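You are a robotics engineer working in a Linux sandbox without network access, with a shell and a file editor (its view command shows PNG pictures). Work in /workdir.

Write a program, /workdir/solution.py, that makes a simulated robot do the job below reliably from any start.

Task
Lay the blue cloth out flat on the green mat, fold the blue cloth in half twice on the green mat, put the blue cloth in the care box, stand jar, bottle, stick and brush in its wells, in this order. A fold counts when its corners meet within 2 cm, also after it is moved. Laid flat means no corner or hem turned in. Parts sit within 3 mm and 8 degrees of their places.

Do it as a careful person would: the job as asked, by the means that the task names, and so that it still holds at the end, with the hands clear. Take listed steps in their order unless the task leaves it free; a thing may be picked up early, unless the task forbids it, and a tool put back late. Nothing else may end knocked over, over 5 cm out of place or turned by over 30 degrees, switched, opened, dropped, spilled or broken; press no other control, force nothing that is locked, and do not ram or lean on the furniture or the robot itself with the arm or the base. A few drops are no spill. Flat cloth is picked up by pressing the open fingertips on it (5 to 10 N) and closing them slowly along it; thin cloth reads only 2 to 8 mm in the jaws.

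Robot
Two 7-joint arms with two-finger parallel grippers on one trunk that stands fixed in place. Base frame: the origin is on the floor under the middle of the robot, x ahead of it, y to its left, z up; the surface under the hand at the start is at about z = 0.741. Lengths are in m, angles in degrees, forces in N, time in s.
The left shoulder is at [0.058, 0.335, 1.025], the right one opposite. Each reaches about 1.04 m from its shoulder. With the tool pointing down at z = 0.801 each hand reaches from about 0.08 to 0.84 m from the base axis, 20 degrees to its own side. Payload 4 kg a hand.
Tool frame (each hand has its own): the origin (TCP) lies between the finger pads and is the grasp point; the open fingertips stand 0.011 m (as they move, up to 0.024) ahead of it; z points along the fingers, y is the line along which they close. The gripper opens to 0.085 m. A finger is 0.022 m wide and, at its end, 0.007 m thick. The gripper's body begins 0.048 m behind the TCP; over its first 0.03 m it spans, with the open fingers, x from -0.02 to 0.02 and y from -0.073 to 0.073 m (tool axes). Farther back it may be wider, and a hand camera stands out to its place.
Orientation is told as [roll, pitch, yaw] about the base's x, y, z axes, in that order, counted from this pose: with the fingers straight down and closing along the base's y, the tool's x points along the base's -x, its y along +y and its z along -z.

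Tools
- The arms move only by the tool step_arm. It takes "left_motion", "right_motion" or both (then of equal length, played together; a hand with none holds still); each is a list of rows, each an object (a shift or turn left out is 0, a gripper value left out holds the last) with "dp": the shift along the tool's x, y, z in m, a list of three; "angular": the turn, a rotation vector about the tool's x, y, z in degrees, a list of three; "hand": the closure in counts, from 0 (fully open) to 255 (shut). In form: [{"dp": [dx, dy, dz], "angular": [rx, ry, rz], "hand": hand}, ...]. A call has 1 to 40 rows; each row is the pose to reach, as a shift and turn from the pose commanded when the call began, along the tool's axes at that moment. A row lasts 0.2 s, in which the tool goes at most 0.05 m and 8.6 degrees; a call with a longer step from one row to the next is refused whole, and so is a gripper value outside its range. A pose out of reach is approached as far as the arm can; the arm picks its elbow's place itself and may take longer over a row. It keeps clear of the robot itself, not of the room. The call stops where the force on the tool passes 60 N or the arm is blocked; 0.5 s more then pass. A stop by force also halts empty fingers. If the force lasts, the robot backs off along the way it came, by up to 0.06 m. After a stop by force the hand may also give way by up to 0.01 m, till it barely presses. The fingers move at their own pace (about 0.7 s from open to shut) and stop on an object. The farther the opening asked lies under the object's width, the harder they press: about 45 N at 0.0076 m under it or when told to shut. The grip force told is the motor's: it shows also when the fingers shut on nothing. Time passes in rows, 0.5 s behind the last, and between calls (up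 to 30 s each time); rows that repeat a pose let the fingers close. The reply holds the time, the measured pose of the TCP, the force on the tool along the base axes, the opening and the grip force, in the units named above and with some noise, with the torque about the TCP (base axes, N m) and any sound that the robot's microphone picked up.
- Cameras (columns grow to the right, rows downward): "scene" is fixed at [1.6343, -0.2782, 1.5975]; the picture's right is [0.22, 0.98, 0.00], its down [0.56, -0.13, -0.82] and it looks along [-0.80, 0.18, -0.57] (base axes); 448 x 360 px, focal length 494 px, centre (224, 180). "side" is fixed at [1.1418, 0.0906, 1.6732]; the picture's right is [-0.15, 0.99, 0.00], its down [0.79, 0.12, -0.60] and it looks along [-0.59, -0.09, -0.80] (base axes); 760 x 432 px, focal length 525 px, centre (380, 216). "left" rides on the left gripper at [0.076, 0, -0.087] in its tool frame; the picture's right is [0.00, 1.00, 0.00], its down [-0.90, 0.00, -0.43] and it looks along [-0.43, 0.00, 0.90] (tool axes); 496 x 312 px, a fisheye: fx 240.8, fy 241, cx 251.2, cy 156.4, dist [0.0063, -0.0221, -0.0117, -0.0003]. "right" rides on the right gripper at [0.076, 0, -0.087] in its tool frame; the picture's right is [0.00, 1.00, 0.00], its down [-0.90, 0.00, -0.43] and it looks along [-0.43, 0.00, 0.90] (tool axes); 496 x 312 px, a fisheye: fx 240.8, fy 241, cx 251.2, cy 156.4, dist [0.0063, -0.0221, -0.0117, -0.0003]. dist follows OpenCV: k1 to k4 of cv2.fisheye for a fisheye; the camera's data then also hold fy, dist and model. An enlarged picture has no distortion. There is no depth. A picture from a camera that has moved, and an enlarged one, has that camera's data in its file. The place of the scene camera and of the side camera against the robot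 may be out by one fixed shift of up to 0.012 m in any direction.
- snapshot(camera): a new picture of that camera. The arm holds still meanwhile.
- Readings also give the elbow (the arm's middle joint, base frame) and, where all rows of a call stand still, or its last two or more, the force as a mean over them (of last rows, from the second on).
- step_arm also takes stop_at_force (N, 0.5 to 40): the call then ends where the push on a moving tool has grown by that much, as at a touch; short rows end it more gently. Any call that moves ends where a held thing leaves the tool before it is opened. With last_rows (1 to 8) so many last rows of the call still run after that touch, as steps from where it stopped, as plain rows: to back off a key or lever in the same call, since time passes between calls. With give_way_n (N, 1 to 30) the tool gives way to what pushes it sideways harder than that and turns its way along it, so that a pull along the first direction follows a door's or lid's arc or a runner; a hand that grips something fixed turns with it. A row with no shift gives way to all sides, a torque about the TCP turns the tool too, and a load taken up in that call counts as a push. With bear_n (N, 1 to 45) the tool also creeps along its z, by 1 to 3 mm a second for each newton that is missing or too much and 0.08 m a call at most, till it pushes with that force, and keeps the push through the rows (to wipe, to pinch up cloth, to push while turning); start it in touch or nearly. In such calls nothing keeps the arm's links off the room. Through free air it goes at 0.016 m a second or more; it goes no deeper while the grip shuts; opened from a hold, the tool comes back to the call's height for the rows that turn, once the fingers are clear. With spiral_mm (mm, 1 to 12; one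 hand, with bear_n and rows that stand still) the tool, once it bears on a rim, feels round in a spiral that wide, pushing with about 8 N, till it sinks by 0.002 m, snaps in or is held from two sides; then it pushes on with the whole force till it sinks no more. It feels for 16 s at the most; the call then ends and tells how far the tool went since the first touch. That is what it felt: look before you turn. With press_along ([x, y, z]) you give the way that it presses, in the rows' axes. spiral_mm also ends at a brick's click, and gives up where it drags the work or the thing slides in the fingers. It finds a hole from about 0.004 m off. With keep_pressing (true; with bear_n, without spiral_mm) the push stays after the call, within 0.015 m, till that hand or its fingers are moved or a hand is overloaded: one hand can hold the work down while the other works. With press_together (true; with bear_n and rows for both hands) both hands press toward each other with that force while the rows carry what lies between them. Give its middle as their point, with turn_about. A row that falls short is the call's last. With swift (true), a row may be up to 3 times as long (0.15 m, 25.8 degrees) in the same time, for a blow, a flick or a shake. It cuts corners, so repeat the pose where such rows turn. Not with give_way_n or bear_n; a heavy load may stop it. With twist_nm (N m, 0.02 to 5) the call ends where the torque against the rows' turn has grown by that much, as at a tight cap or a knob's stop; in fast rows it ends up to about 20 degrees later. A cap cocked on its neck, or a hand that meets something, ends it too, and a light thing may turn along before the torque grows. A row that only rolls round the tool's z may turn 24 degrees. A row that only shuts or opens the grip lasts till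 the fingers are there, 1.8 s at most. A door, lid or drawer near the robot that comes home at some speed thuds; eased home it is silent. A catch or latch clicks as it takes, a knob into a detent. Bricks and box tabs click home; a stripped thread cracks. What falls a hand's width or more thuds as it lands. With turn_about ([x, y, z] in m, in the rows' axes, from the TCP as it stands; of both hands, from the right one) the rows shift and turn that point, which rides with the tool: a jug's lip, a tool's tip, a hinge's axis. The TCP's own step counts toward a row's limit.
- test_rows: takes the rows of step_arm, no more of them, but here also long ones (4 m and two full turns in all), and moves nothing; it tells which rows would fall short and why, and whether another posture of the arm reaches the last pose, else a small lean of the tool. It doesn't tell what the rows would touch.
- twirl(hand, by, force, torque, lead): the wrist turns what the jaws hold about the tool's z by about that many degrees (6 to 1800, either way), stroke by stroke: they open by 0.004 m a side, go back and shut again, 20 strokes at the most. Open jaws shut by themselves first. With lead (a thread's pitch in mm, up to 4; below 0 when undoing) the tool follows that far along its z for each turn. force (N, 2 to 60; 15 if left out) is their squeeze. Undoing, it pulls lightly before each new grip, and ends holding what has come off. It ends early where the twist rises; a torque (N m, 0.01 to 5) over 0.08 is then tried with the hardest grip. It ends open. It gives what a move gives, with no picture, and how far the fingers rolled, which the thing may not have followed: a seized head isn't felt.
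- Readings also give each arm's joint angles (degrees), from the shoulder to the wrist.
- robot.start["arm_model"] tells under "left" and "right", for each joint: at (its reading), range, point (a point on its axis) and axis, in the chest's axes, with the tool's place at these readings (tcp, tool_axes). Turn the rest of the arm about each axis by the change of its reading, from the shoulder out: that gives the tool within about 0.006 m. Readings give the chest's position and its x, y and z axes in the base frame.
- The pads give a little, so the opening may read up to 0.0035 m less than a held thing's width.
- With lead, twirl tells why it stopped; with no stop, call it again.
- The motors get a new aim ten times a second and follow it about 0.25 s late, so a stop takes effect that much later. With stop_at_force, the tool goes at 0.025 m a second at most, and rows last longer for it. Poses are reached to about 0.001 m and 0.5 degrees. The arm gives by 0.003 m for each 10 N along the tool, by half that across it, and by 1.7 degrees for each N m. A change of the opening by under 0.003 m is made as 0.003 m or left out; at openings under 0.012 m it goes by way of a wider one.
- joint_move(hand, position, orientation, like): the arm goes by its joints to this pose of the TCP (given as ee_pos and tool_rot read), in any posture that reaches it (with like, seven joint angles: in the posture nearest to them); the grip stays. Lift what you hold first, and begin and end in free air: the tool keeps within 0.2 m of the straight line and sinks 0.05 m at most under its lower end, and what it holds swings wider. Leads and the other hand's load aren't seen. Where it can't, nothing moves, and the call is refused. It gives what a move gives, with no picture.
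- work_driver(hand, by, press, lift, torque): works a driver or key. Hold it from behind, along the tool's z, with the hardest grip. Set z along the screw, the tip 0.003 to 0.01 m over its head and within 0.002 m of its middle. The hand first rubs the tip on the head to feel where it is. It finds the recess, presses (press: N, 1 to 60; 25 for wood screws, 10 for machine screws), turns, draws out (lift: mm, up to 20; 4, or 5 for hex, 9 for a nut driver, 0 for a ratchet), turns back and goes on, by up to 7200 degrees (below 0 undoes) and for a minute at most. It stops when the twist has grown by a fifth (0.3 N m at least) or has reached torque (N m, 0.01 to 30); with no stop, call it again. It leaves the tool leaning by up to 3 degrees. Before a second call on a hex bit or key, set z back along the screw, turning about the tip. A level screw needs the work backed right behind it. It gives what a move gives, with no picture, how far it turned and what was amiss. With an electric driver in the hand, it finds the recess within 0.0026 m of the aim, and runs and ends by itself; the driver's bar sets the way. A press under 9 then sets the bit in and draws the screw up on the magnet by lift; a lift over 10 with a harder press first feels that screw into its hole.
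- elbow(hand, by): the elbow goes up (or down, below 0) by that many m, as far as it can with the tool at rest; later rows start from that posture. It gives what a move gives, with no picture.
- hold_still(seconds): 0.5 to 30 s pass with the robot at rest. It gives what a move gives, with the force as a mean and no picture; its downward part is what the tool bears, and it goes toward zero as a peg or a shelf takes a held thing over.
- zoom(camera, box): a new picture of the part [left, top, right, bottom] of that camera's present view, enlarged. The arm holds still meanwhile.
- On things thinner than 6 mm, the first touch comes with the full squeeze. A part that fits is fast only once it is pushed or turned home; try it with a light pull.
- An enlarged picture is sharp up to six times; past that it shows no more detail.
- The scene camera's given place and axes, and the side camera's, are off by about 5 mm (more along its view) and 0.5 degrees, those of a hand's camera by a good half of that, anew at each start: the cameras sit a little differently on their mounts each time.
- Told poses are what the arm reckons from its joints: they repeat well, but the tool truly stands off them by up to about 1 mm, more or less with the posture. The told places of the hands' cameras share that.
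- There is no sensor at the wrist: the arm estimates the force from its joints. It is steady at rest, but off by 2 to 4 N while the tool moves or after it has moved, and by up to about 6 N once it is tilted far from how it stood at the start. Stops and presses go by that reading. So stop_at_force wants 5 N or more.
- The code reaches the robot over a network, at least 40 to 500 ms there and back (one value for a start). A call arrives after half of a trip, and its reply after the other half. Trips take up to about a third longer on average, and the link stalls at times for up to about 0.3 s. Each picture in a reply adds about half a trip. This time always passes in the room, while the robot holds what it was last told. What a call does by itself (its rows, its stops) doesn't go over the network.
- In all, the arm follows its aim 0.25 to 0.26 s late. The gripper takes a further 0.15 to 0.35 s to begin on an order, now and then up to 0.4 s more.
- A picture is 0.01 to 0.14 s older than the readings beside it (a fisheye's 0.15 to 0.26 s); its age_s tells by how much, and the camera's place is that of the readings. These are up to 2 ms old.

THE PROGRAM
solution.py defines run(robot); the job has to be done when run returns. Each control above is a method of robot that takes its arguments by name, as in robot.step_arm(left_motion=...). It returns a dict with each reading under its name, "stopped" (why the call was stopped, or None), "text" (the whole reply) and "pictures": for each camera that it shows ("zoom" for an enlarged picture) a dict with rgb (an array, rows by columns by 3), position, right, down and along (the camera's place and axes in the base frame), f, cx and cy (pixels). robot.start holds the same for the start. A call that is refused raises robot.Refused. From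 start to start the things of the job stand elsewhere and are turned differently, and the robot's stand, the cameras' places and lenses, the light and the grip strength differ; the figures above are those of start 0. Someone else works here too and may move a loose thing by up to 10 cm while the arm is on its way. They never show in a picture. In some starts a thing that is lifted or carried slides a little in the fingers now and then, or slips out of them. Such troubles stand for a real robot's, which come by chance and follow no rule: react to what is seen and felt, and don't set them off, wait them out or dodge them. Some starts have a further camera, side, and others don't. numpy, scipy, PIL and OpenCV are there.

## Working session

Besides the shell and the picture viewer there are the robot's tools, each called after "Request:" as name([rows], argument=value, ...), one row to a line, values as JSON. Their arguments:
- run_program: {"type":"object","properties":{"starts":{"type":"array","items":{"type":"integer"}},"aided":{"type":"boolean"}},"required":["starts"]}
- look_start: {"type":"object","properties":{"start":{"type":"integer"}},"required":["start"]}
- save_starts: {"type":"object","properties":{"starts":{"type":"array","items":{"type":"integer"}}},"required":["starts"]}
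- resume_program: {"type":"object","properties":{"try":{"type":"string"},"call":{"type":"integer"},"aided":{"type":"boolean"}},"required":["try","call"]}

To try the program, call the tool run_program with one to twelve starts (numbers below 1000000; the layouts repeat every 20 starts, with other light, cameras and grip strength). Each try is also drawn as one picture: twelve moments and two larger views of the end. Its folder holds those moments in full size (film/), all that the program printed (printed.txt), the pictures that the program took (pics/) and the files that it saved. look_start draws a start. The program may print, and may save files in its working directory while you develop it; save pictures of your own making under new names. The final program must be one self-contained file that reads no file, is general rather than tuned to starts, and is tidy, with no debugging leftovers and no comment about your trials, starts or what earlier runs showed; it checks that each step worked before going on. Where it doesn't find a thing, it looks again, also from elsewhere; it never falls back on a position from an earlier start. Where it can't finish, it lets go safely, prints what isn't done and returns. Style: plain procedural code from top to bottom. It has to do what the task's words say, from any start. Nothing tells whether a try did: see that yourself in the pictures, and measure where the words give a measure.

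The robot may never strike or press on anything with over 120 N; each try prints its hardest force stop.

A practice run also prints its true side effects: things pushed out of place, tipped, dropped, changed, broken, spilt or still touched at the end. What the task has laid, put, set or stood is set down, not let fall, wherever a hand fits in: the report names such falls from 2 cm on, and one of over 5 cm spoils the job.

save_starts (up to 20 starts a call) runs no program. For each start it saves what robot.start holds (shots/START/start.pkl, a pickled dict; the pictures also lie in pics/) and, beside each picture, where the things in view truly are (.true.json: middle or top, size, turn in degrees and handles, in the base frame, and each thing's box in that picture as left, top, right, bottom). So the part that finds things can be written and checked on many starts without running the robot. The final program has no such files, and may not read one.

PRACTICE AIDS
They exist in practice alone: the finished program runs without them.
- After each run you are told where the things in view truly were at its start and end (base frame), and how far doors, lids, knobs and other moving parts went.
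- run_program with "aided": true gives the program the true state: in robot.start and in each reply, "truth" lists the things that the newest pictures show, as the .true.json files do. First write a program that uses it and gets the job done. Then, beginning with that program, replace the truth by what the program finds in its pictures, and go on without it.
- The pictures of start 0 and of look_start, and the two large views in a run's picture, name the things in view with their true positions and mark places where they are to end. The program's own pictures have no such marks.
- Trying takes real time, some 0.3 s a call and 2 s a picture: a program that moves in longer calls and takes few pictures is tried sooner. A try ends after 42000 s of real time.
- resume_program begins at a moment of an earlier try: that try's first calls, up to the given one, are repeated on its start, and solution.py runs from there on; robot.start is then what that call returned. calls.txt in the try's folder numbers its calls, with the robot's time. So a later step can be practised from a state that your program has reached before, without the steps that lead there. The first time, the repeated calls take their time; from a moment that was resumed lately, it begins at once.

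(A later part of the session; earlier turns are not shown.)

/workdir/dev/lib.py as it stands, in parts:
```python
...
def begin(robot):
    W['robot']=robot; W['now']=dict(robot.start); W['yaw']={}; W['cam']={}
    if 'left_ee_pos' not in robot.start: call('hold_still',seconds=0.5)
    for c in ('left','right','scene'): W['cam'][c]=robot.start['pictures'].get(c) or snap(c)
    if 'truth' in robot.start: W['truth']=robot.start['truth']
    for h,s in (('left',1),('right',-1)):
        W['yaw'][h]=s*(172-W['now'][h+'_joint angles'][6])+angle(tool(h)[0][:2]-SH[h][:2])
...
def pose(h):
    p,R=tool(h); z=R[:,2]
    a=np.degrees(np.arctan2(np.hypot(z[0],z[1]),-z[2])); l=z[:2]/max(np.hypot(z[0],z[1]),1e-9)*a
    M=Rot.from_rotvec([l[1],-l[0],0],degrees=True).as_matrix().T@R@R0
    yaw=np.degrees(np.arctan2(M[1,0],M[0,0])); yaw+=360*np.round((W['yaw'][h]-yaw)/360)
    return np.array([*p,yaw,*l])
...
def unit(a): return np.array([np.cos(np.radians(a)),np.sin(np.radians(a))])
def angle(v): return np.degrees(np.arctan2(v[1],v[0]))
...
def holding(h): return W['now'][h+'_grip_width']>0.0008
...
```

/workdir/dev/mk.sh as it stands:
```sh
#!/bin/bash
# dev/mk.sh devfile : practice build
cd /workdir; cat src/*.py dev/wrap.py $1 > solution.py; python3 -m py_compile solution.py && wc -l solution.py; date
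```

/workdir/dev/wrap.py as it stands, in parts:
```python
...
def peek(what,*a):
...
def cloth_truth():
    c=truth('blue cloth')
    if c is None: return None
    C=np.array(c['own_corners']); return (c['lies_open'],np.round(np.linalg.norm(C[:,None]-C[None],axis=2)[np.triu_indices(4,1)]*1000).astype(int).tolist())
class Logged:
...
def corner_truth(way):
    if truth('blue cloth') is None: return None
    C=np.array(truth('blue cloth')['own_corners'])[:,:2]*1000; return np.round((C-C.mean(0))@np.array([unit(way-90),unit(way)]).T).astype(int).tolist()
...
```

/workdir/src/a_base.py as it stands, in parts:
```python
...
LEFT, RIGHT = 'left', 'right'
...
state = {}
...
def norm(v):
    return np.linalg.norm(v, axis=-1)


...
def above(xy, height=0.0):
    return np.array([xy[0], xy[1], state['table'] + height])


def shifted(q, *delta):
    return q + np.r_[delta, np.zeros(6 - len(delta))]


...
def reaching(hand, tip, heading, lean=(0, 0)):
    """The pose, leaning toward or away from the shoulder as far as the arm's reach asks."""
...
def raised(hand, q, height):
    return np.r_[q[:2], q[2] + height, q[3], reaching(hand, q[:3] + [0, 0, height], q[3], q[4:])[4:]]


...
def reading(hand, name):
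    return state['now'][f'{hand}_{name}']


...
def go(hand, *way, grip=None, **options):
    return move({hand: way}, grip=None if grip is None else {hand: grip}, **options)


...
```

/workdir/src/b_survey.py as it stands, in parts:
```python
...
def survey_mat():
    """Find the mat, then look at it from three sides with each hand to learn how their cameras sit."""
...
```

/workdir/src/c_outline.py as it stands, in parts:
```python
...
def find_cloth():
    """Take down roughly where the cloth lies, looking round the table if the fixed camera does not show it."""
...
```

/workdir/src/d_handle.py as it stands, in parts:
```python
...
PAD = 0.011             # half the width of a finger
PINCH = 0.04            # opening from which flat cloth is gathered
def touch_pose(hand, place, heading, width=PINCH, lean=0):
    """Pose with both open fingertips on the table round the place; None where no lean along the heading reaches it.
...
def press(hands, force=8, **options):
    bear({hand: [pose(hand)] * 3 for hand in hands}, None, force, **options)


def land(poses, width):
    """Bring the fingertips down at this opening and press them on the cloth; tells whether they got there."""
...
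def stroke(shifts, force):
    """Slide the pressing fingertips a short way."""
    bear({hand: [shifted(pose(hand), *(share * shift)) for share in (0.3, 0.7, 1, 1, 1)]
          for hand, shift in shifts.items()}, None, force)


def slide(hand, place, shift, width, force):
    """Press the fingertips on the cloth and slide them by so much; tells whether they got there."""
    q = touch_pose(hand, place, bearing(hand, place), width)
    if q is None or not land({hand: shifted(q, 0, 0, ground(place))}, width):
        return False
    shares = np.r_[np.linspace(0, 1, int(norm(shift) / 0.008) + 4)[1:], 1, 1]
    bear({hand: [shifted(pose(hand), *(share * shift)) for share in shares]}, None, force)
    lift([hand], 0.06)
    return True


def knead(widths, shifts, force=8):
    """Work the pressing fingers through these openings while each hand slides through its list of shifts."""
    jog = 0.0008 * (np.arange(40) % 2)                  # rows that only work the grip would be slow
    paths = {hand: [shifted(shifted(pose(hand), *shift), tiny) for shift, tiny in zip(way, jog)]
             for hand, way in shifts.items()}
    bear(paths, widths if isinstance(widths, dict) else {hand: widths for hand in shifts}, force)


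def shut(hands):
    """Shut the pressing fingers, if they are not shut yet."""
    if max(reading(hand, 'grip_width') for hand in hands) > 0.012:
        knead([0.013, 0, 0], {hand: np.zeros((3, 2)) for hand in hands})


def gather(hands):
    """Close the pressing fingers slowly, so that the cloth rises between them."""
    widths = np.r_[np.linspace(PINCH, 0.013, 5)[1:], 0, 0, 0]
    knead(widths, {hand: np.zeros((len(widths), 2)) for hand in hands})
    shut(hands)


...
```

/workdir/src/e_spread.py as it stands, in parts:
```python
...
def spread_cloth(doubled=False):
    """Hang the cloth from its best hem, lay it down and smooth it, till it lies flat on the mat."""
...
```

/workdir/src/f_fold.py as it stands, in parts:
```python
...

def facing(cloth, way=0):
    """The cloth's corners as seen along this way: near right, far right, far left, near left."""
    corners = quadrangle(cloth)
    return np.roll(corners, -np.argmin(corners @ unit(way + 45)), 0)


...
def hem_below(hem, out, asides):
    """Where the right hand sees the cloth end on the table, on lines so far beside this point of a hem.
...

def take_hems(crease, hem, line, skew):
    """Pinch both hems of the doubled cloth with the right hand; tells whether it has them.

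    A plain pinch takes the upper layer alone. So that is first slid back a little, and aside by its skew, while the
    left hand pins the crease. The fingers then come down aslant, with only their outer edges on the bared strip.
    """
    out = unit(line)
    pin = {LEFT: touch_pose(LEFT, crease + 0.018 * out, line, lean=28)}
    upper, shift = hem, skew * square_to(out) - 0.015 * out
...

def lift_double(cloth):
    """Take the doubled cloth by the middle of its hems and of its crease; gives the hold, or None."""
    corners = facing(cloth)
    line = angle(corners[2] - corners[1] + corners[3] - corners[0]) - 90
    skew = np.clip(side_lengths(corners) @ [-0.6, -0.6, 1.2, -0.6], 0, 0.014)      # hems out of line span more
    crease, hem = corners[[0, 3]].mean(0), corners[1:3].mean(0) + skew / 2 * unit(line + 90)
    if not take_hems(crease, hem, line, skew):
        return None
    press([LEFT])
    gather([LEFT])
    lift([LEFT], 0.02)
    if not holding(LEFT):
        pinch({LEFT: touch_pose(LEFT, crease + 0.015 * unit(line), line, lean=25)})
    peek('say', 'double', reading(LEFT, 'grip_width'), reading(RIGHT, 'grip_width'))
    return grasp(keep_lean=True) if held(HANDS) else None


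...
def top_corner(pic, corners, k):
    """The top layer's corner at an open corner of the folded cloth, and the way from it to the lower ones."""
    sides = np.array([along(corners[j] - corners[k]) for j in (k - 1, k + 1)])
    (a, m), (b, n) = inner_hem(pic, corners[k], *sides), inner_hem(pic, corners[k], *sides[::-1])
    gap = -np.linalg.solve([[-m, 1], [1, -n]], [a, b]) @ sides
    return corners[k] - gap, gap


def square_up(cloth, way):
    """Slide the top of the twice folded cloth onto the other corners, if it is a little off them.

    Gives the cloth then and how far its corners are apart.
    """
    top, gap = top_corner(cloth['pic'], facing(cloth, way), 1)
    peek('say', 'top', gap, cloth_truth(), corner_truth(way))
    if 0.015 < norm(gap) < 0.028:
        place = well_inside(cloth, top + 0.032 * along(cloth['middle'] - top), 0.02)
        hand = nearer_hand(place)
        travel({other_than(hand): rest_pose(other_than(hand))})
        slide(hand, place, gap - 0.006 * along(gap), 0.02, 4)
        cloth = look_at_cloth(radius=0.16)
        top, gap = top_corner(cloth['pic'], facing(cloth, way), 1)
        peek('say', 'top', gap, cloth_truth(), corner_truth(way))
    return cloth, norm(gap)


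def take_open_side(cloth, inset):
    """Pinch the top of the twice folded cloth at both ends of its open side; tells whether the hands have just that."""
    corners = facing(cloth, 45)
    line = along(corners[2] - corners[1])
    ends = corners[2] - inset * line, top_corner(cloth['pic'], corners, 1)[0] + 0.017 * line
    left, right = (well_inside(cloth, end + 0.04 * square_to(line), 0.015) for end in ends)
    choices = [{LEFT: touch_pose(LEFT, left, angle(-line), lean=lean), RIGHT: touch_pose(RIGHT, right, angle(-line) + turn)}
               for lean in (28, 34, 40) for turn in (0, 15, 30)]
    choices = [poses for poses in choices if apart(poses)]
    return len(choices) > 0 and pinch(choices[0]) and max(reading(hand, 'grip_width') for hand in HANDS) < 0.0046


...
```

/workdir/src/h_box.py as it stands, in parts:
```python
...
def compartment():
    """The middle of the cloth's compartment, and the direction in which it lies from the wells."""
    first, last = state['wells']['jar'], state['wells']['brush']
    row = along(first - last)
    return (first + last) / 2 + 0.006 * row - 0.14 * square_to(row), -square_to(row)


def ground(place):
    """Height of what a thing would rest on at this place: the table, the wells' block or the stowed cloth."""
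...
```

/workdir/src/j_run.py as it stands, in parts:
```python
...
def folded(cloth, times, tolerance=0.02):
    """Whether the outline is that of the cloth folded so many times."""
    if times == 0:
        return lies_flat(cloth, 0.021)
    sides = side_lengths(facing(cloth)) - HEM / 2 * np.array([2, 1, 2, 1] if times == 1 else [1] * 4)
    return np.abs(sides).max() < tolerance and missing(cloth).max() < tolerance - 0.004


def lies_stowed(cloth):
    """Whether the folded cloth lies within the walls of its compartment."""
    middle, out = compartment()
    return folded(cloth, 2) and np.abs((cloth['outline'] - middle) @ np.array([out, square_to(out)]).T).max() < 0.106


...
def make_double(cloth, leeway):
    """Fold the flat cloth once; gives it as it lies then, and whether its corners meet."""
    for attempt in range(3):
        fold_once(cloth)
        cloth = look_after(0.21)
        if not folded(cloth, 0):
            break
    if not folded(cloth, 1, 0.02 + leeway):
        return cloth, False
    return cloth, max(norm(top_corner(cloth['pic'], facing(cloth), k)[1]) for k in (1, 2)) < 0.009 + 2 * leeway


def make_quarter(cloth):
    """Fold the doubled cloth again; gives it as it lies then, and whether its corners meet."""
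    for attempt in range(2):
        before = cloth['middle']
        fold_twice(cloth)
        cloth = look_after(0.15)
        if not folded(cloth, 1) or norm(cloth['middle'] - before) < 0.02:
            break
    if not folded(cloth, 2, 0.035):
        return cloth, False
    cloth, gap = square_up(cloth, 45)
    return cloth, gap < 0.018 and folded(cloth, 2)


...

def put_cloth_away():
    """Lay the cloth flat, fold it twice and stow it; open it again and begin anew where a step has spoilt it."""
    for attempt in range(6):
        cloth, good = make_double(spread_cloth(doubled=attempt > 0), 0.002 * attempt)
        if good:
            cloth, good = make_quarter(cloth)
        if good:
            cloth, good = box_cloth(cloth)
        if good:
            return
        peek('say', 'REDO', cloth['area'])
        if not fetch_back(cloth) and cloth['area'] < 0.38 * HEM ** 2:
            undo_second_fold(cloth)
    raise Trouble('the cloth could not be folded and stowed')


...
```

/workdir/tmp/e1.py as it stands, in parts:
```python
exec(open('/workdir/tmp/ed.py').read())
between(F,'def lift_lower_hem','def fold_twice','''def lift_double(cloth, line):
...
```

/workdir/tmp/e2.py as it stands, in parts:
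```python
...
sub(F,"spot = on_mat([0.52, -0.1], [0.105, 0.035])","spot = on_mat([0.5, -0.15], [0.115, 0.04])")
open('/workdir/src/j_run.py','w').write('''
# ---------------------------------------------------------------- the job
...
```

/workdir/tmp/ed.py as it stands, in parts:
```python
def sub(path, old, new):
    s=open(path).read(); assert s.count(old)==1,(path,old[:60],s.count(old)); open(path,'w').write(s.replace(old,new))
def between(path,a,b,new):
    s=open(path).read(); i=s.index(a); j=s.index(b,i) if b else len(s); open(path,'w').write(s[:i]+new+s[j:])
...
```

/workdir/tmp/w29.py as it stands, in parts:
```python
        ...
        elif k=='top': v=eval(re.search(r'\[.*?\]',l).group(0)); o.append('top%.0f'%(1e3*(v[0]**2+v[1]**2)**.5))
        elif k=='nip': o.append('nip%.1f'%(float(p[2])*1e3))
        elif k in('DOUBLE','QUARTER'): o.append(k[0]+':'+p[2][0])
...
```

View /workdir/tmp/t.png

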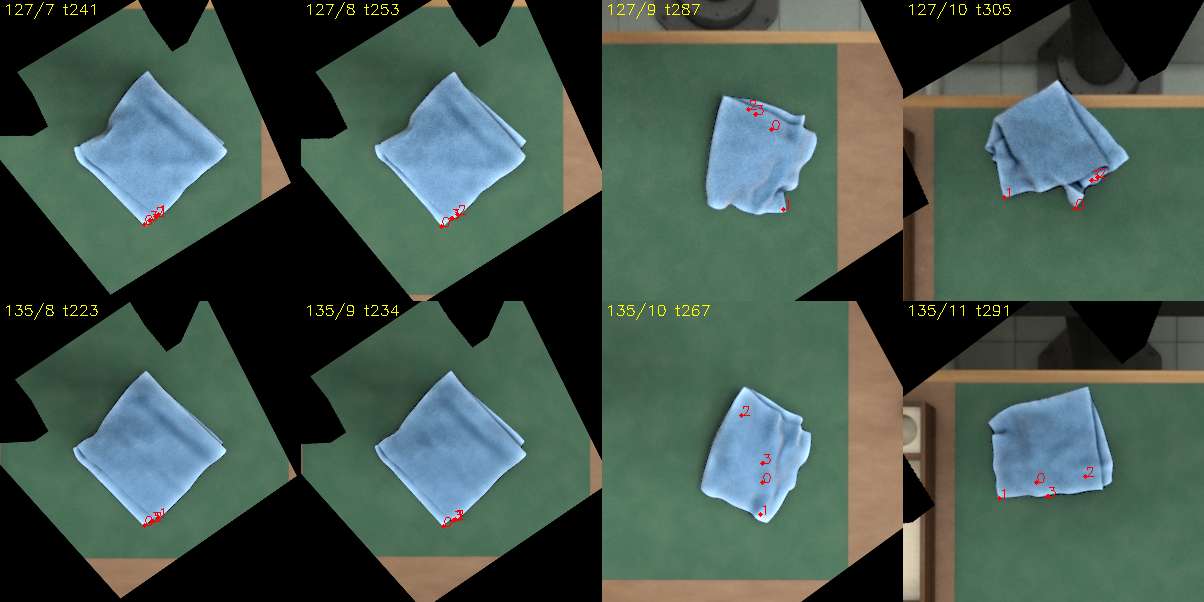

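```bash
cd /workdir; cat > tmp/e49.py <<'E'
exec(open('/workdir/tmp/ed.py').read()); J='/workdir/src/j_run.py'
sub(F,'def facing(','BOTH_LAYERS = 0.0025    # least opening of fingers that hold two hems\n\n\ndef facing(')
between(F,'def take_hems','def lift_double','''def bare_lower_hem(crease, hem, line, skew):
    """Slide the doubled cloth's upper hem back a little, and aside by its skew, while the left hand pins the crease.

    Gives the middle of the lower hem then, or None.
    """
    out, left = unit(line), unit(line + 90)
    pin = {LEFT: touch_pose(LEFT, crease + 0.018 * out, line, lean=28)}
    upper, shift = hem - skew * left, skew * left - 0.015 * out
    for attempt in range(3):
        if not land({**pin, RIGHT: touch_pose(RIGHT, upper - (PAD + 0.002) * out, line)}, PINCH):
            return None
        stroke({LEFT: np.zeros(2), RIGHT: shift}, 5)
        go(RIGHT, raised(RIGHT, pose(RIGHT), 0.02), reaching(RIGHT, above(hem - 0.015 * out, 0.05), line, -15 * out),
           speed=0.1, settle=2)
        hem = hem_below(hem, out, [-0.027, -0.022, 0.022, 0.027])
        if hem is None:
            return None
        pin, upper = {}, upper + shift
        bared = (hem - upper) @ out
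        peek('say', 'bared', bared, skew, corner_truth(0))
        if bared > 0.008:
            return hem
        shift = (bared - 0.014) * out
    return None


def take_hems(hem, line):
    """Pinch both hems of the doubled cloth with the right hand; tells whether it has them.

    A plain pinch takes the upper layer alone. So the fingers come down aslant, with only their outer edges on the
    bared strip of the lower one. Where they miss the upper one so, they are rolled down on it and shut again.
    """
    out = unit(line)
    if not land({RIGHT: touch_pose(RIGHT, hem - (PAD - 0.001) * out, line, lean=-20)}, PINCH):
        return False
    gather([RIGHT])
    for roll in (11, 6):
        if reading(RIGHT, 'grip_width') < BOTH_LAYERS or FORCE and roll == 11:
            peek('say', 'regrip', reading(RIGHT, 'grip_width'), corner_truth(0))
            shares = np.interp(range(10), [2, 5], [0, 1])
            knead([0.014] * 7 + [0] * 3, {RIGHT: np.outer(shares, [*(-0.002 * out), -0.002, 0, *(roll * out)])}, 6)
            shut([RIGHT])
    peek('say', 'gripped', reading(RIGHT, 'grip_width'), corner_truth(0))
    low = pose(RIGHT)
    go(RIGHT, raised(RIGHT, shifted(low, *(-0.002 * out), 0, 0, *(-17 * out - low[4:])), 0.025), speed=0.1, settle=2)
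    seen = hem_below(hem, out, [-0.006, 0, 0.006])
    peek('say', 'under', low[4:], seen is None or (seen - hem) @ out, reading(RIGHT, 'grip_width'))
    go(RIGHT, shifted(low, 0, 0, 0.002), speed=0.1)
    if not ABORT() and holding(RIGHT) and reading(RIGHT, 'grip_width') > BOTH_LAYERS - 0.0001 * state['hangs'] and (
            seen is None or (hem - seen) @ out > 0.01):
        return True
    press([RIGHT], 5)
    knead(np.linspace(0.013, PINCH + 0.01, 7), {RIGHT: np.zeros((7, 2))}, 5)
    return False


''')
sub(F,'''    if not take_hems(crease, hem, line, skew):
        return None
''','''    hem = bare_lower_hem(crease, hem, line, skew)
    if hem is None or not take_hems(hem, line):
        return None
''')
between(F,'def square_up','def take_open_side','''def corners_apart(cloth, way, which):
    """How far the top layer of the folded cloth stays from these corners, counted as seen along the way."""
    peek('say', 'top', top_corner(cloth['pic'], facing(cloth, way), 1)[1], cloth_truth(), corner_truth(way))
    return max(norm(top_corner(cloth['pic'], facing(cloth, way), k)[1]) for k in which)


''')
sub(J,'''    if not folded(cloth, 1, 0.02 + leeway):
        return cloth, False
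    return cloth, max(norm(top_corner(cloth['pic'], facing(cloth), k)[1]) for k in (1, 2)) < 0.009 + 2 * leeway
''','''    return cloth, folded(cloth, 1, 0.02 + leeway) and corners_apart(cloth, 0, (1, 2)) < 0.009 + 2 * leeway
''')
sub(J,'''    if not folded(cloth, 2, 0.035):
        return cloth, False
    cloth, gap = square_up(cloth, 45)
    return cloth, gap < 0.018 and folded(cloth, 2)
''','''    return cloth, folded(cloth, 2) and corners_apart(cloth, 45, [1]) < 0.016 + leeway
''')
sub(J,'def make_quarter(cloth):','def make_quarter(cloth, leeway):')
between(J,"        if not folded(cloth, 2, 0.035):\n            break","def put_cloth_away","""        if ground(cloth['middle']):
            return cloth, lies_stowed(cloth) and corners_apart(cloth, angle(compartment()[1]) + 90, [1]) < 0.02
        if not (folded(cloth, 2) and corners_apart(cloth, 45, [1]) < 0.018):
            break
    return cloth, False


""")
sub(J,"cloth, good = make_double(spread_cloth(doubled=attempt > 0), 0.002 * attempt)","leeway = min(0.002 * attempt, 0.004)\n        cloth, good = make_double(spread_cloth(doubled=attempt > 0), leeway)")
sub(J,"make_quarter(cloth)\n        if good","make_quarter(cloth, leeway)\n        if good")
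E
python3 tmp/e49.py; cat > dev/u16.py <<'E'
PATIENCE=520; FORCE=True
def ABORT(): return DEV['round']==0
def job():
    survey_mat(); find_cloth()
    for attempt in range(2):
        DEV['round']=attempt
        cloth=spread_cloth(doubled=attempt>0); peek('say','FLAT',cloth_truth())
        cloth,good=make_double(cloth,0.002*attempt); peek('say','DOUBLE',good)
        if good: cloth,good=make_quarter(cloth,0.002*attempt); peek('say','QUARTER',good)
def run(robot):
    begin(Logged(robot))
    try: job()
    except Trouble as e: print(e)
    except Exception as e:
        import traceback; print('CRASH',state['now']['time'],traceback.format_exc()[-300:])
E
sed -i 's/    if q is None or not land({hand: shifted(q, 0, 0, ground(place))}, width):/    if q is None or not land({hand: q}, width):/' src/d_handle.py; grep -n "slide(" src/*.py
sed -i "s/elif k=='nip'/elif k in('regrip','gripped'): o.append(k[0]+'%.1f'%(float(p[2])*1e3))\n        elif k=='nip'/" tmp/w29.py
bash dev/mk.sh dev/u16.py; for k in 0 10; do rm -f tmp/notes.txt; timeout 280 python3 dev/fake.py $k 2>&1 | tail -5 | cut -c1-200; grep "grip\|under\|DOUBLE\|QUARTER" tmp/notes.txt | cut -c1-60; done
```

```text
src/d_handle.py:79:def slide(hand, place, shift, width, force):
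src/e_spread.py:74:    return slide(hand, place, 0.06 * outward, 0.015, 6)
1993 solution.py
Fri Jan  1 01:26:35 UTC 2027
calls 116 time 222
89.6 DOUBLE True
105.4 regrip 0.003 [[-3, -112], [17, -10], [-81, 137], [67, 
108.0 gripped 0.003 [[-3, -112], [17, -10], [-81, 137], [67,
109.6 under [-8.9987, -0.1534] True 0.003
120.6 QUARTER False
181.6 DOUBLE True
197.4 regrip 0.003 [[-3, -112], [17, -10], [-81, 137], [67, 
200.0 gripped 0.003 [[-3, -112], [17, -10], [-81, 137], [67,
201.6 under [-8.9987, -0.1534] True 0.003
221.8 QUARTER True
calls 130 time 251
117.9 DOUBLE True
134.1 regrip 0.003 [[-64, -94], [-10, -11], [36, 151], [37, 
136.7 gripped 0.003 [[-64, -94], [-10, -11], [36, 151], [37,
138.3 under [-1.9997, -0.0368] True 0.003
150.7 QUARTER False
210.9 DOUBLE True
227.1 regrip 0.003 [[-64, -94], [-10, -11], [36, 151], [37, 
229.7 gripped 0.003 [[-64, -94], [-10, -11], [36, 151], [37,
231.3 under [-1.9997, -0.0368] True 0.003
251.5 QUARTER True
```

```bash
cd /workdir && ls && wc -l src/*.py solution.py && cat dev/u16.py && cat dev/mk.sh
```

```text
__pycache__
dev
pics
runs
shots
solution.py
src
start0
tmp
   391 src/a_base.py
    93 src/b_survey.py
   165 src/c_outline.py
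   209 src/d_handle.py
   174 src/e_spread.py
   253 src/f_fold.py
   165 src/g_discs.py
    91 src/h_box.py
   250 src/i_things.py
   120 src/j_run.py
  1993 solution.py
  3904 total
PATIENCE=520; FORCE=True
def ABORT(): return DEV['round']==0
def job():
    survey_mat(); find_cloth()
    for attempt in range(2):
        DEV['round']=attempt
        cloth=spread_cloth(doubled=attempt>0); peek('say','FLAT',cloth_truth())
        cloth,good=make_double(cloth,0.002*attempt); peek('say','DOUBLE',good)
        if good: cloth,good=make_quarter(cloth,0.002*attempt); peek('say','QUARTER',good)
def run(robot):
    begin(Logged(robot))
    try: job()
    except Trouble as e: print(e)
    except Exception as e:
        import traceback; print('CRASH',state['now']['time'],traceback.format_exc()[-300:])
#!/bin/bash
# dev/mk.sh devfile : practice build
cd /workdir; cat src/*.py dev/wrap.py $1 > solution.py; python3 -m py_compile solution.py && wc -l solution.py; date
```

```bash
cd /workdir && cat src/f_fold.py src/j_run.py
```

```text
# ---------------------------------------------------------------- folding

BOTH_LAYERS = 0.0025    # least opening of fingers that hold two hems


def facing(cloth, way=0):
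    """The cloth's corners as seen along this way: near right, far right, far left, near left."""
    corners = quadrangle(cloth)
    return np.roll(corners, -np.argmin(corners @ unit(way + 45)), 0)


def side_lengths(corners):
    return norm(corners - np.roll(corners, 1, 0))


def slip_off(way, depth):
    """Open the leaning fingers a little and draw them off the crease."""
    set_grip(HANDS, 0.022)
    move({hand: [reaching(hand, pose(hand)[:3] + [*back * way, rise], pose(hand)[3], pose(hand)[4:] * share)
                 for back, rise, share in ((depth + 0.015, 0.02, 1), (depth + 0.02, 0.08, 0.5))] for hand in HANDS}, speed=0.1)


def fold_once(cloth):
    """Lift the flat cloth by its middle line and lay it down double."""
    corners = facing(cloth)
    longest = side_lengths(corners).max()
    ends = {}
    for hand, (near, far) in {LEFT: corners[[3, 2]], RIGHT: corners[[0, 1]]}.items():
        slack = longest - norm(far - near)                  # it lies behind the hem by which the cloth was hung
        ends[hand] = (near + far) / 2 + slack / 2 * state['hung by'] + [0.001 * (hand == LEFT), 0]
    line, empty = angle(ends[LEFT] - ends[RIGHT]), HANDS
    for inset in (0.017, 0.022, 0.028):
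        if empty:
            pinch({hand: touch_pose(hand, ends[hand] - SIGN[hand] * inset * unit(line), line - 90 + 90 * SIGN[hand])
                   for hand in empty})
            empty = [hand for hand in HANDS if not holding(hand)]
    if empty:
        return False
    hold = grasp()
    half = np.mean([norm(corners[1] - corners[0]), norm(corners[2] - corners[3])]) / 2
    spot = on_mat([0.5, -0.15], [0.115, 0.04])
    foot, length = spot + [half / 2, 0], half - PINCH / 2
    state['cloth'] = spot
    if not (carry(hold, (hold['middle'], length + 0.03, 0)) and swing(hold, foot + [0.03, 0], length + 0.025, 90)
            and lay(hold, foot, unit(180), length, 0.015, lean=32)):
        return False
    slip_off(unit(180), 0.02)
    return True


def hem_below(hem, out, asides):
    """Where the right hand sees the cloth end on the table, on lines so far beside this point of a hem.

    None if it sees bare mat up to its fingers.
    """
    offsets = np.linspace(-0.035, 0.035, 71)
    strip = hem + offsets[:, None, None] * out + np.array(asides)[:, None] * square_to(out)
    peek('tag', 'under')
    rows = blue(plan(close_up(RIGHT, above(hem), 0.06), strip)).mean(1) > 0.7
    return hem + offsets[rows].max() * out if rows.sum() > 3 else None


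def bare_lower_hem(crease, hem, line, skew):
    """Slide the doubled cloth's upper hem back a little, and aside by its skew, while the left hand pins the crease.

    Gives the middle of the lower hem then, or None.
    """
    out, left = unit(line), unit(line + 90)
    pin = {LEFT: touch_pose(LEFT, crease + 0.018 * out, line, lean=28)}
    upper, shift = hem - skew * left, skew * left - 0.015 * out
    for attempt in range(3):
        if not land({**pin, RIGHT: touch_pose(RIGHT, upper - (PAD + 0.002) * out, line)}, PINCH):
            return None
        stroke({LEFT: np.zeros(2), RIGHT: shift}, 5)
        go(RIGHT, raised(RIGHT, pose(RIGHT), 0.02), reaching(RIGHT, above(hem - 0.015 * out, 0.05), line, -15 * out),
           speed=0.1, settle=2)
        hem = hem_below(hem, out, [-0.027, -0.022, 0.022, 0.027])
        if hem is None:
            return None
        pin, upper = {}, upper + shift
        bared = (hem - upper) @ out
        peek('say', 'bared', bared, skew, corner_truth(0))
        if bared > 0.008:
            return hem
        shift = (bared - 0.014) * out
    return None


def take_hems(hem, line):
    """Pinch both hems of the doubled cloth with the right hand; tells whether it has them.

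    A plain pinch takes the upper layer alone. So the fingers come down aslant, with only their outer edges on the
    bared strip of the lower one. Where they miss the upper one so, they are rolled down on it and shut again.
    """
    out = unit(line)
    if not land({RIGHT: touch_pose(RIGHT, hem - (PAD - 0.001) * out, line, lean=-20)}, PINCH):
        return False
    gather([RIGHT])
    for roll in (11, 6):
        if reading(RIGHT, 'grip_width') < BOTH_LAYERS or FORCE and roll == 11:
            peek('say', 'regrip', reading(RIGHT, 'grip_width'), corner_truth(0))
            shares = np.interp(range(10), [2, 5], [0, 1])
            knead([0.014] * 7 + [0] * 3, {RIGHT: np.outer(shares, [*(-0.002 * out), -0.002, 0, *(roll * out)])}, 6)
            shut([RIGHT])
    peek('say', 'gripped', reading(RIGHT, 'grip_width'), corner_truth(0))
    low = pose(RIGHT)
    go(RIGHT, raised(RIGHT, shifted(low, *(-0.002 * out), 0, 0, *(-17 * out - low[4:])), 0.025), speed=0.1, settle=2)
    seen = hem_below(hem, out, [-0.006, 0, 0.006])
    peek('say', 'under', low[4:], seen is None or (seen - hem) @ out, reading(RIGHT, 'grip_width'))
    go(RIGHT, shifted(low, 0, 0, 0.002), speed=0.1)
    if not ABORT() and holding(RIGHT) and reading(RIGHT, 'grip_width') > BOTH_LAYERS - 0.0001 * state['hangs'] and (
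            seen is None or (hem - seen) @ out > 0.01):
        return True
    press([RIGHT], 5)
    knead(np.linspace(0.013, PINCH + 0.01, 7), {RIGHT: np.zeros((7, 2))}, 5)
    return False


def lift_double(cloth):
    """Take the doubled cloth by the middle of its hems and of its crease; gives the hold, or None."""
    corners = facing(cloth)
    line = angle(corners[2] - corners[1] + corners[3] - corners[0]) - 90
    skew = np.clip(side_lengths(corners) @ [-0.6, -0.6, 1.2, -0.6], 0, 0.014)      # hems out of line span more
    crease, hem = corners[[0, 3]].mean(0), corners[1:3].mean(0) + skew / 2 * unit(line + 90)
    hem = bare_lower_hem(crease, hem, line, skew)
    if hem is None or not take_hems(hem, line):
        return None
    press([LEFT])
    gather([LEFT])
    lift([LEFT], 0.02)
    if not holding(LEFT):
        pinch({LEFT: touch_pose(LEFT, crease + 0.015 * unit(line), line, lean=25)})
    peek('say', 'double', reading(LEFT, 'grip_width'), reading(RIGHT, 'grip_width'))
    return grasp(keep_lean=True) if held(HANDS) else None


def fold_twice(cloth):
    """Lift the doubled cloth by both ends of its short middle line and lay it down in four layers."""
    corners = facing(cloth)
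    hold = lift_double(cloth)
    if hold is None:
        return False
    half = np.mean([norm(corners[2] - corners[1]), norm(corners[3] - corners[0])]) / 2
    spot, way, drag = on_mat([0.6, 0], [0.045, 0.04]), unit(225), 0.045
    foot, length = spot - (half / 2 + drag) * way, half - PINCH / 2
    state['cloth'] = spot
    if not (carry(hold, (hold['middle'], length + 0.035, 0), speed=0.1)
            and swing(hold, foot - 0.02 * way, length + 0.02, 135)):
        return False
    peek('say', 'level', hang_truth(hold))
    if not lay(hold, foot, way, length, 0.018, lean=32, drag=drag):
        return False
    slip_off(way, 0.04)
    return True


def inner_hem(pic, corner, side, inward):
    """Distance and slope, against one side of a corner, of the innermost hem that shows as a dark line."""
    depths, runs = np.arange(-0.006, 0.056, 0.0005), np.arange(0.02, 0.07, 0.001)
    slopes, dark = np.linspace(-0.24, 0.24, 17), []
    for slope in slopes:
        strip = plan(pic, corner + depths[:, None, None] * inward + runs[:, None] * (side + slope * inward))
        shade = ndimage.gaussian_filter(np.log(strip[..., 2] + 10), (1.5, 3))
        groove = np.minimum(np.roll(shade, 6, 0), np.roll(shade, -6, 0)) - shade
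        on_cloth = ndimage.minimum_filter1d(blue(strip), 15, axis=0, mode='constant')
        dark.append(np.clip(groove * on_cloth, -0.02, 0.02).mean(1))
    best = np.max(dark, 0)
    found = np.nonzero((best > 0.006 + 0.1 * depths) & (best == ndimage.maximum_filter1d(best, 13)))[0]
    return (depths[found[-1]], slopes[np.argmax(dark, 0)[found[-1]]]) if len(found) else (0, 0)


def top_corner(pic, corners, k):
    """The top layer's corner at an open corner of the folded cloth, and the way from it to the lower ones."""
    sides = np.array([along(corners[j] - corners[k]) for j in (k - 1, k + 1)])
    (a, m), (b, n) = inner_hem(pic, corners[k], *sides), inner_hem(pic, corners[k], *sides[::-1])
    gap = -np.linalg.solve([[-m, 1], [1, -n]], [a, b]) @ sides
    return corners[k] - gap, gap


def corners_apart(cloth, way, which):
    """How far the top layer of the folded cloth stays from these corners, counted as seen along the way."""
    peek('say', 'top', top_corner(cloth['pic'], facing(cloth, way), 1)[1], cloth_truth(), corner_truth(way))
    return max(norm(top_corner(cloth['pic'], facing(cloth, way), k)[1]) for k in which)


def take_open_side(cloth, inset):
    """Pinch the top of the twice folded cloth at both ends of its open side; tells whether the hands have just that."""
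    corners = facing(cloth, 45)
    line = along(corners[2] - corners[1])
    ends = corners[2] - inset * line, top_corner(cloth['pic'], corners, 1)[0] + 0.017 * line
    left, right = (well_inside(cloth, end + 0.04 * square_to(line), 0.015) for end in ends)
    choices = [{LEFT: touch_pose(LEFT, left, angle(-line), lean=lean), RIGHT: touch_pose(RIGHT, right, angle(-line) + turn)}
               for lean in (28, 34, 40) for turn in (0, 15, 30)]
    choices = [poses for poses in choices if apart(poses)]
    return len(choices) > 0 and pinch(choices[0]) and max(reading(hand, 'grip_width') for hand in HANDS) < 0.0046


def undo_second_fold(cloth):
    """Hang the twice folded cloth from the open side of its top layer and lay it down double again."""
    for inset in (0.017, 0.022, 0.027):
        if take_open_side(cloth, inset):
            hold, way, length = grasp(keep_lean=True), unit(70), HEM - 0.04
            state['cloth'] = on_mat([0.52, 0], [0.07, 0.02])
            foot = state['cloth'] - (HEM / 2 + 0.03) * way
            if (carry(hold, (hold['middle'] - 0.1 * way, length + 0.02, 0))
                    and swing(hold, foot - 0.03 * way, length + 0.03, 160)):
                lay(hold, foot, way, length, 0.02, drag=0.03)
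            break
        let_go()
        cloth = look_at_cloth(radius=0.16)
    let_go()


def tow(start, heading, goal, way, trail):
    """Places and headings of a hand that tows a thing, trailing by so much, round a smooth bend to the goal."""
    first, last = start - trail * heading, goal - trail * way
    pull = 0.4 * norm(last - first)
    t = np.linspace(0, 1, 12)[:, None]
    a, b = first + pull * heading, last - pull * way
    track = (1 - t) ** 3 * first + 3 * t * (1 - t) * ((1 - t) * a + t * b) + t ** 3 * last
    tangents = (1 - t) ** 2 * (a - first) + 2 * t * (1 - t) * (b - a) + t ** 2 * (last - b)
    return track + trail * tangents / norm(tangents)[:, None], angle(tangents.T)


def stow_cloth(cloth, attempt):
    """Take the folded cloth by the middle of its last crease and draw it over the box's side into its compartment."""
    corners = facing(cloth, 45)
    crease = corners[[0, 3]].mean(0)
    inward = along(corners[1:3].mean(0) - crease)
    if not nip(RIGHT, crease, inward, 0.009 + 0.002 * attempt):
        return False
    middle, out = compartment()
    way = -square_to(out)
    places, headings = tow(pose(RIGHT)[:2], -inward, middle - 0.135 * way, way, 0.09)
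    heights = np.interp(np.linspace(0, 1, len(places)), [0, 0.2, 0.6, 1], [0.008, 0.04, 0.045, 0.08])
    go(RIGHT, *[reaching(RIGHT, above(place, height), heading + 90)
                for place, height, heading in zip(places, heights, headings)], speed=0.07, spin=25)
    peek('tow', above(pose(RIGHT)), 0.18)
    if not holding(RIGHT):
        return False
    raise_elbows([RIGHT])
    note_wells(snapshot(RIGHT), middle - 0.14 * out, 0.2)
    middle, out = compartment()
    way = -square_to(out)
    profile = ((-0.11, 0.08), (-0.04, 0.08), (0.025, 0.05), (0.056, 0.02), (0.064, BOX_FLOOR + 0.005))
    go(RIGHT, *[reaching(RIGHT, above(middle + ahead * way, height), angle(out)) for ahead, height in profile], speed=0.06)
    peek('towed', above(middle), 0.15)
    widths = np.r_[np.linspace(0.013, 0.024, 3), 0.024, 0.024]
    step({RIGHT: [shifted(pose(RIGHT), *(0.3 * w * way)) for w in np.r_[0, widths[:-1]]]}, {RIGHT: widths})
    lift([RIGHT], 0.08)
    state['cloth'] = middle
    return True

# ---------------------------------------------------------------- the job

def folded(cloth, times, tolerance=0.02):
    """Whether the outline is that of the cloth folded so many times."""
    if times == 0:
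        return lies_flat(cloth, 0.021)
    sides = side_lengths(facing(cloth)) - HEM / 2 * np.array([2, 1, 2, 1] if times == 1 else [1] * 4)
    return np.abs(sides).max() < tolerance and missing(cloth).max() < tolerance - 0.004


def lies_stowed(cloth):
    """Whether the folded cloth lies within the walls of its compartment."""
    middle, out = compartment()
    return folded(cloth, 2) and np.abs((cloth['outline'] - middle) @ np.array([out, square_to(out)]).T).max() < 0.106


def fetch_back(cloth):
    """Pinch up a cloth that lies badly in or on the box and bring it back to the mat; tells whether it had to."""
    for attempt in range(3):
        middle, out = compartment()
        if cloth['outline'][:, 1].min() > middle[1] + 0.11:
            return attempt > 0
        place = well_inside(cloth, middle if ground(cloth['middle']) else cloth['middle'], 0.03 + 0.01 * attempt)
        q = touch_pose(RIGHT, place, angle(out))
        if q is not None and pinch({RIGHT: shifted(q, 0, 0, ground(place))}):
            go(RIGHT, reaching(RIGHT, above(place, 0.36), angle(out)), speed=0.1)
        let_go()
        cloth = look_at_cloth()
    return True


def look_after(radius):
    """Let go of the cloth and look how it lies."""
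    let_go()
    cloth = look_at_cloth(radius=radius)
    peek('cloth', cloth); peek('quarter', above(state['cloth']), 0.14); peek('say', 'FOLDS', radius, cloth_truth(), corner_truth(45 * (radius < 0.2)))
    return cloth


def make_double(cloth, leeway):
    """Fold the flat cloth once; gives it as it lies then, and whether its corners meet."""
    for attempt in range(3):
        fold_once(cloth)
        cloth = look_after(0.21)
        if not folded(cloth, 0):
            break
    return cloth, folded(cloth, 1, 0.02 + leeway) and corners_apart(cloth, 0, (1, 2)) < 0.009 + 2 * leeway


def make_quarter(cloth, leeway):
    """Fold the doubled cloth again; gives it as it lies then, and whether its corners meet."""
    for attempt in range(2):
        before = cloth['middle']
        fold_twice(cloth)
        cloth = look_after(0.15)
        if not folded(cloth, 1) or norm(cloth['middle'] - before) < 0.02:
            break
    return cloth, folded(cloth, 2) and corners_apart(cloth, 45, [1]) < 0.016 + leeway


def box_cloth(cloth):
    """Put the twice folded cloth in the box; gives it as it lies then, and whether it lies well."""
    for attempt in range(3):
        stow_cloth(cloth, attempt)
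        cloth = look_after(0.16)
        if ground(cloth['middle']):
            return cloth, lies_stowed(cloth) and corners_apart(cloth, angle(compartment()[1]) + 90, [1]) < 0.02
        if not (folded(cloth, 2) and corners_apart(cloth, 45, [1]) < 0.018):
            break
    return cloth, False


def put_cloth_away():
    """Lay the cloth flat, fold it twice and stow it; open it again and begin anew where a step has spoilt it."""
    for attempt in range(6):
        leeway = min(0.002 * attempt, 0.004)
        cloth, good = make_double(spread_cloth(doubled=attempt > 0), leeway)
        if good:
            cloth, good = make_quarter(cloth, leeway)
        if good:
            cloth, good = box_cloth(cloth)
        if good:
            return
        peek('say', 'REDO', cloth['area'])
        if not fetch_back(cloth) and cloth['area'] < 0.38 * HEM ** 2:
            undo_second_fold(cloth)
    raise Trouble('the cloth could not be folded and stowed')


def withdraw():
    """Set down what the hands hold and take them clear of the work."""
    for hand in HANDS:
        if any(has(hand, name) for name in THINGS) and reading(hand, 'grip_force') > 5:
            go(hand, shifted(pose(hand), 0, 0, state['table'] - pose(hand)[2]), speed=0.025, stop_at_force=6)
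            set_grip([hand], reading(hand, 'grip_width') + 0.012)
            lift([hand], 0.08)
    let_go()
    travel({hand: rest_pose(hand) for hand in HANDS}, grip={hand: FULL for hand in HANDS})


def run(robot):
    begin(robot)
    to_do = ['blue cloth', *THINGS]
    try:
        survey_mat()
        survey_box()
        find_cloth()
        put_cloth_away()
        to_do.remove('blue cloth')
        check_box()
        for name in THINGS:
            stand_in_well(name)
            to_do.remove(name)
    except (Trouble, robot.Refused) as trouble:
        print(f'Stopped: {trouble}. Not in the box: {", ".join(to_do)}.')
    try:
        withdraw()
    except robot.Refused as refusal:
        print(f'The hands could not be taken clear: {refusal}')
```

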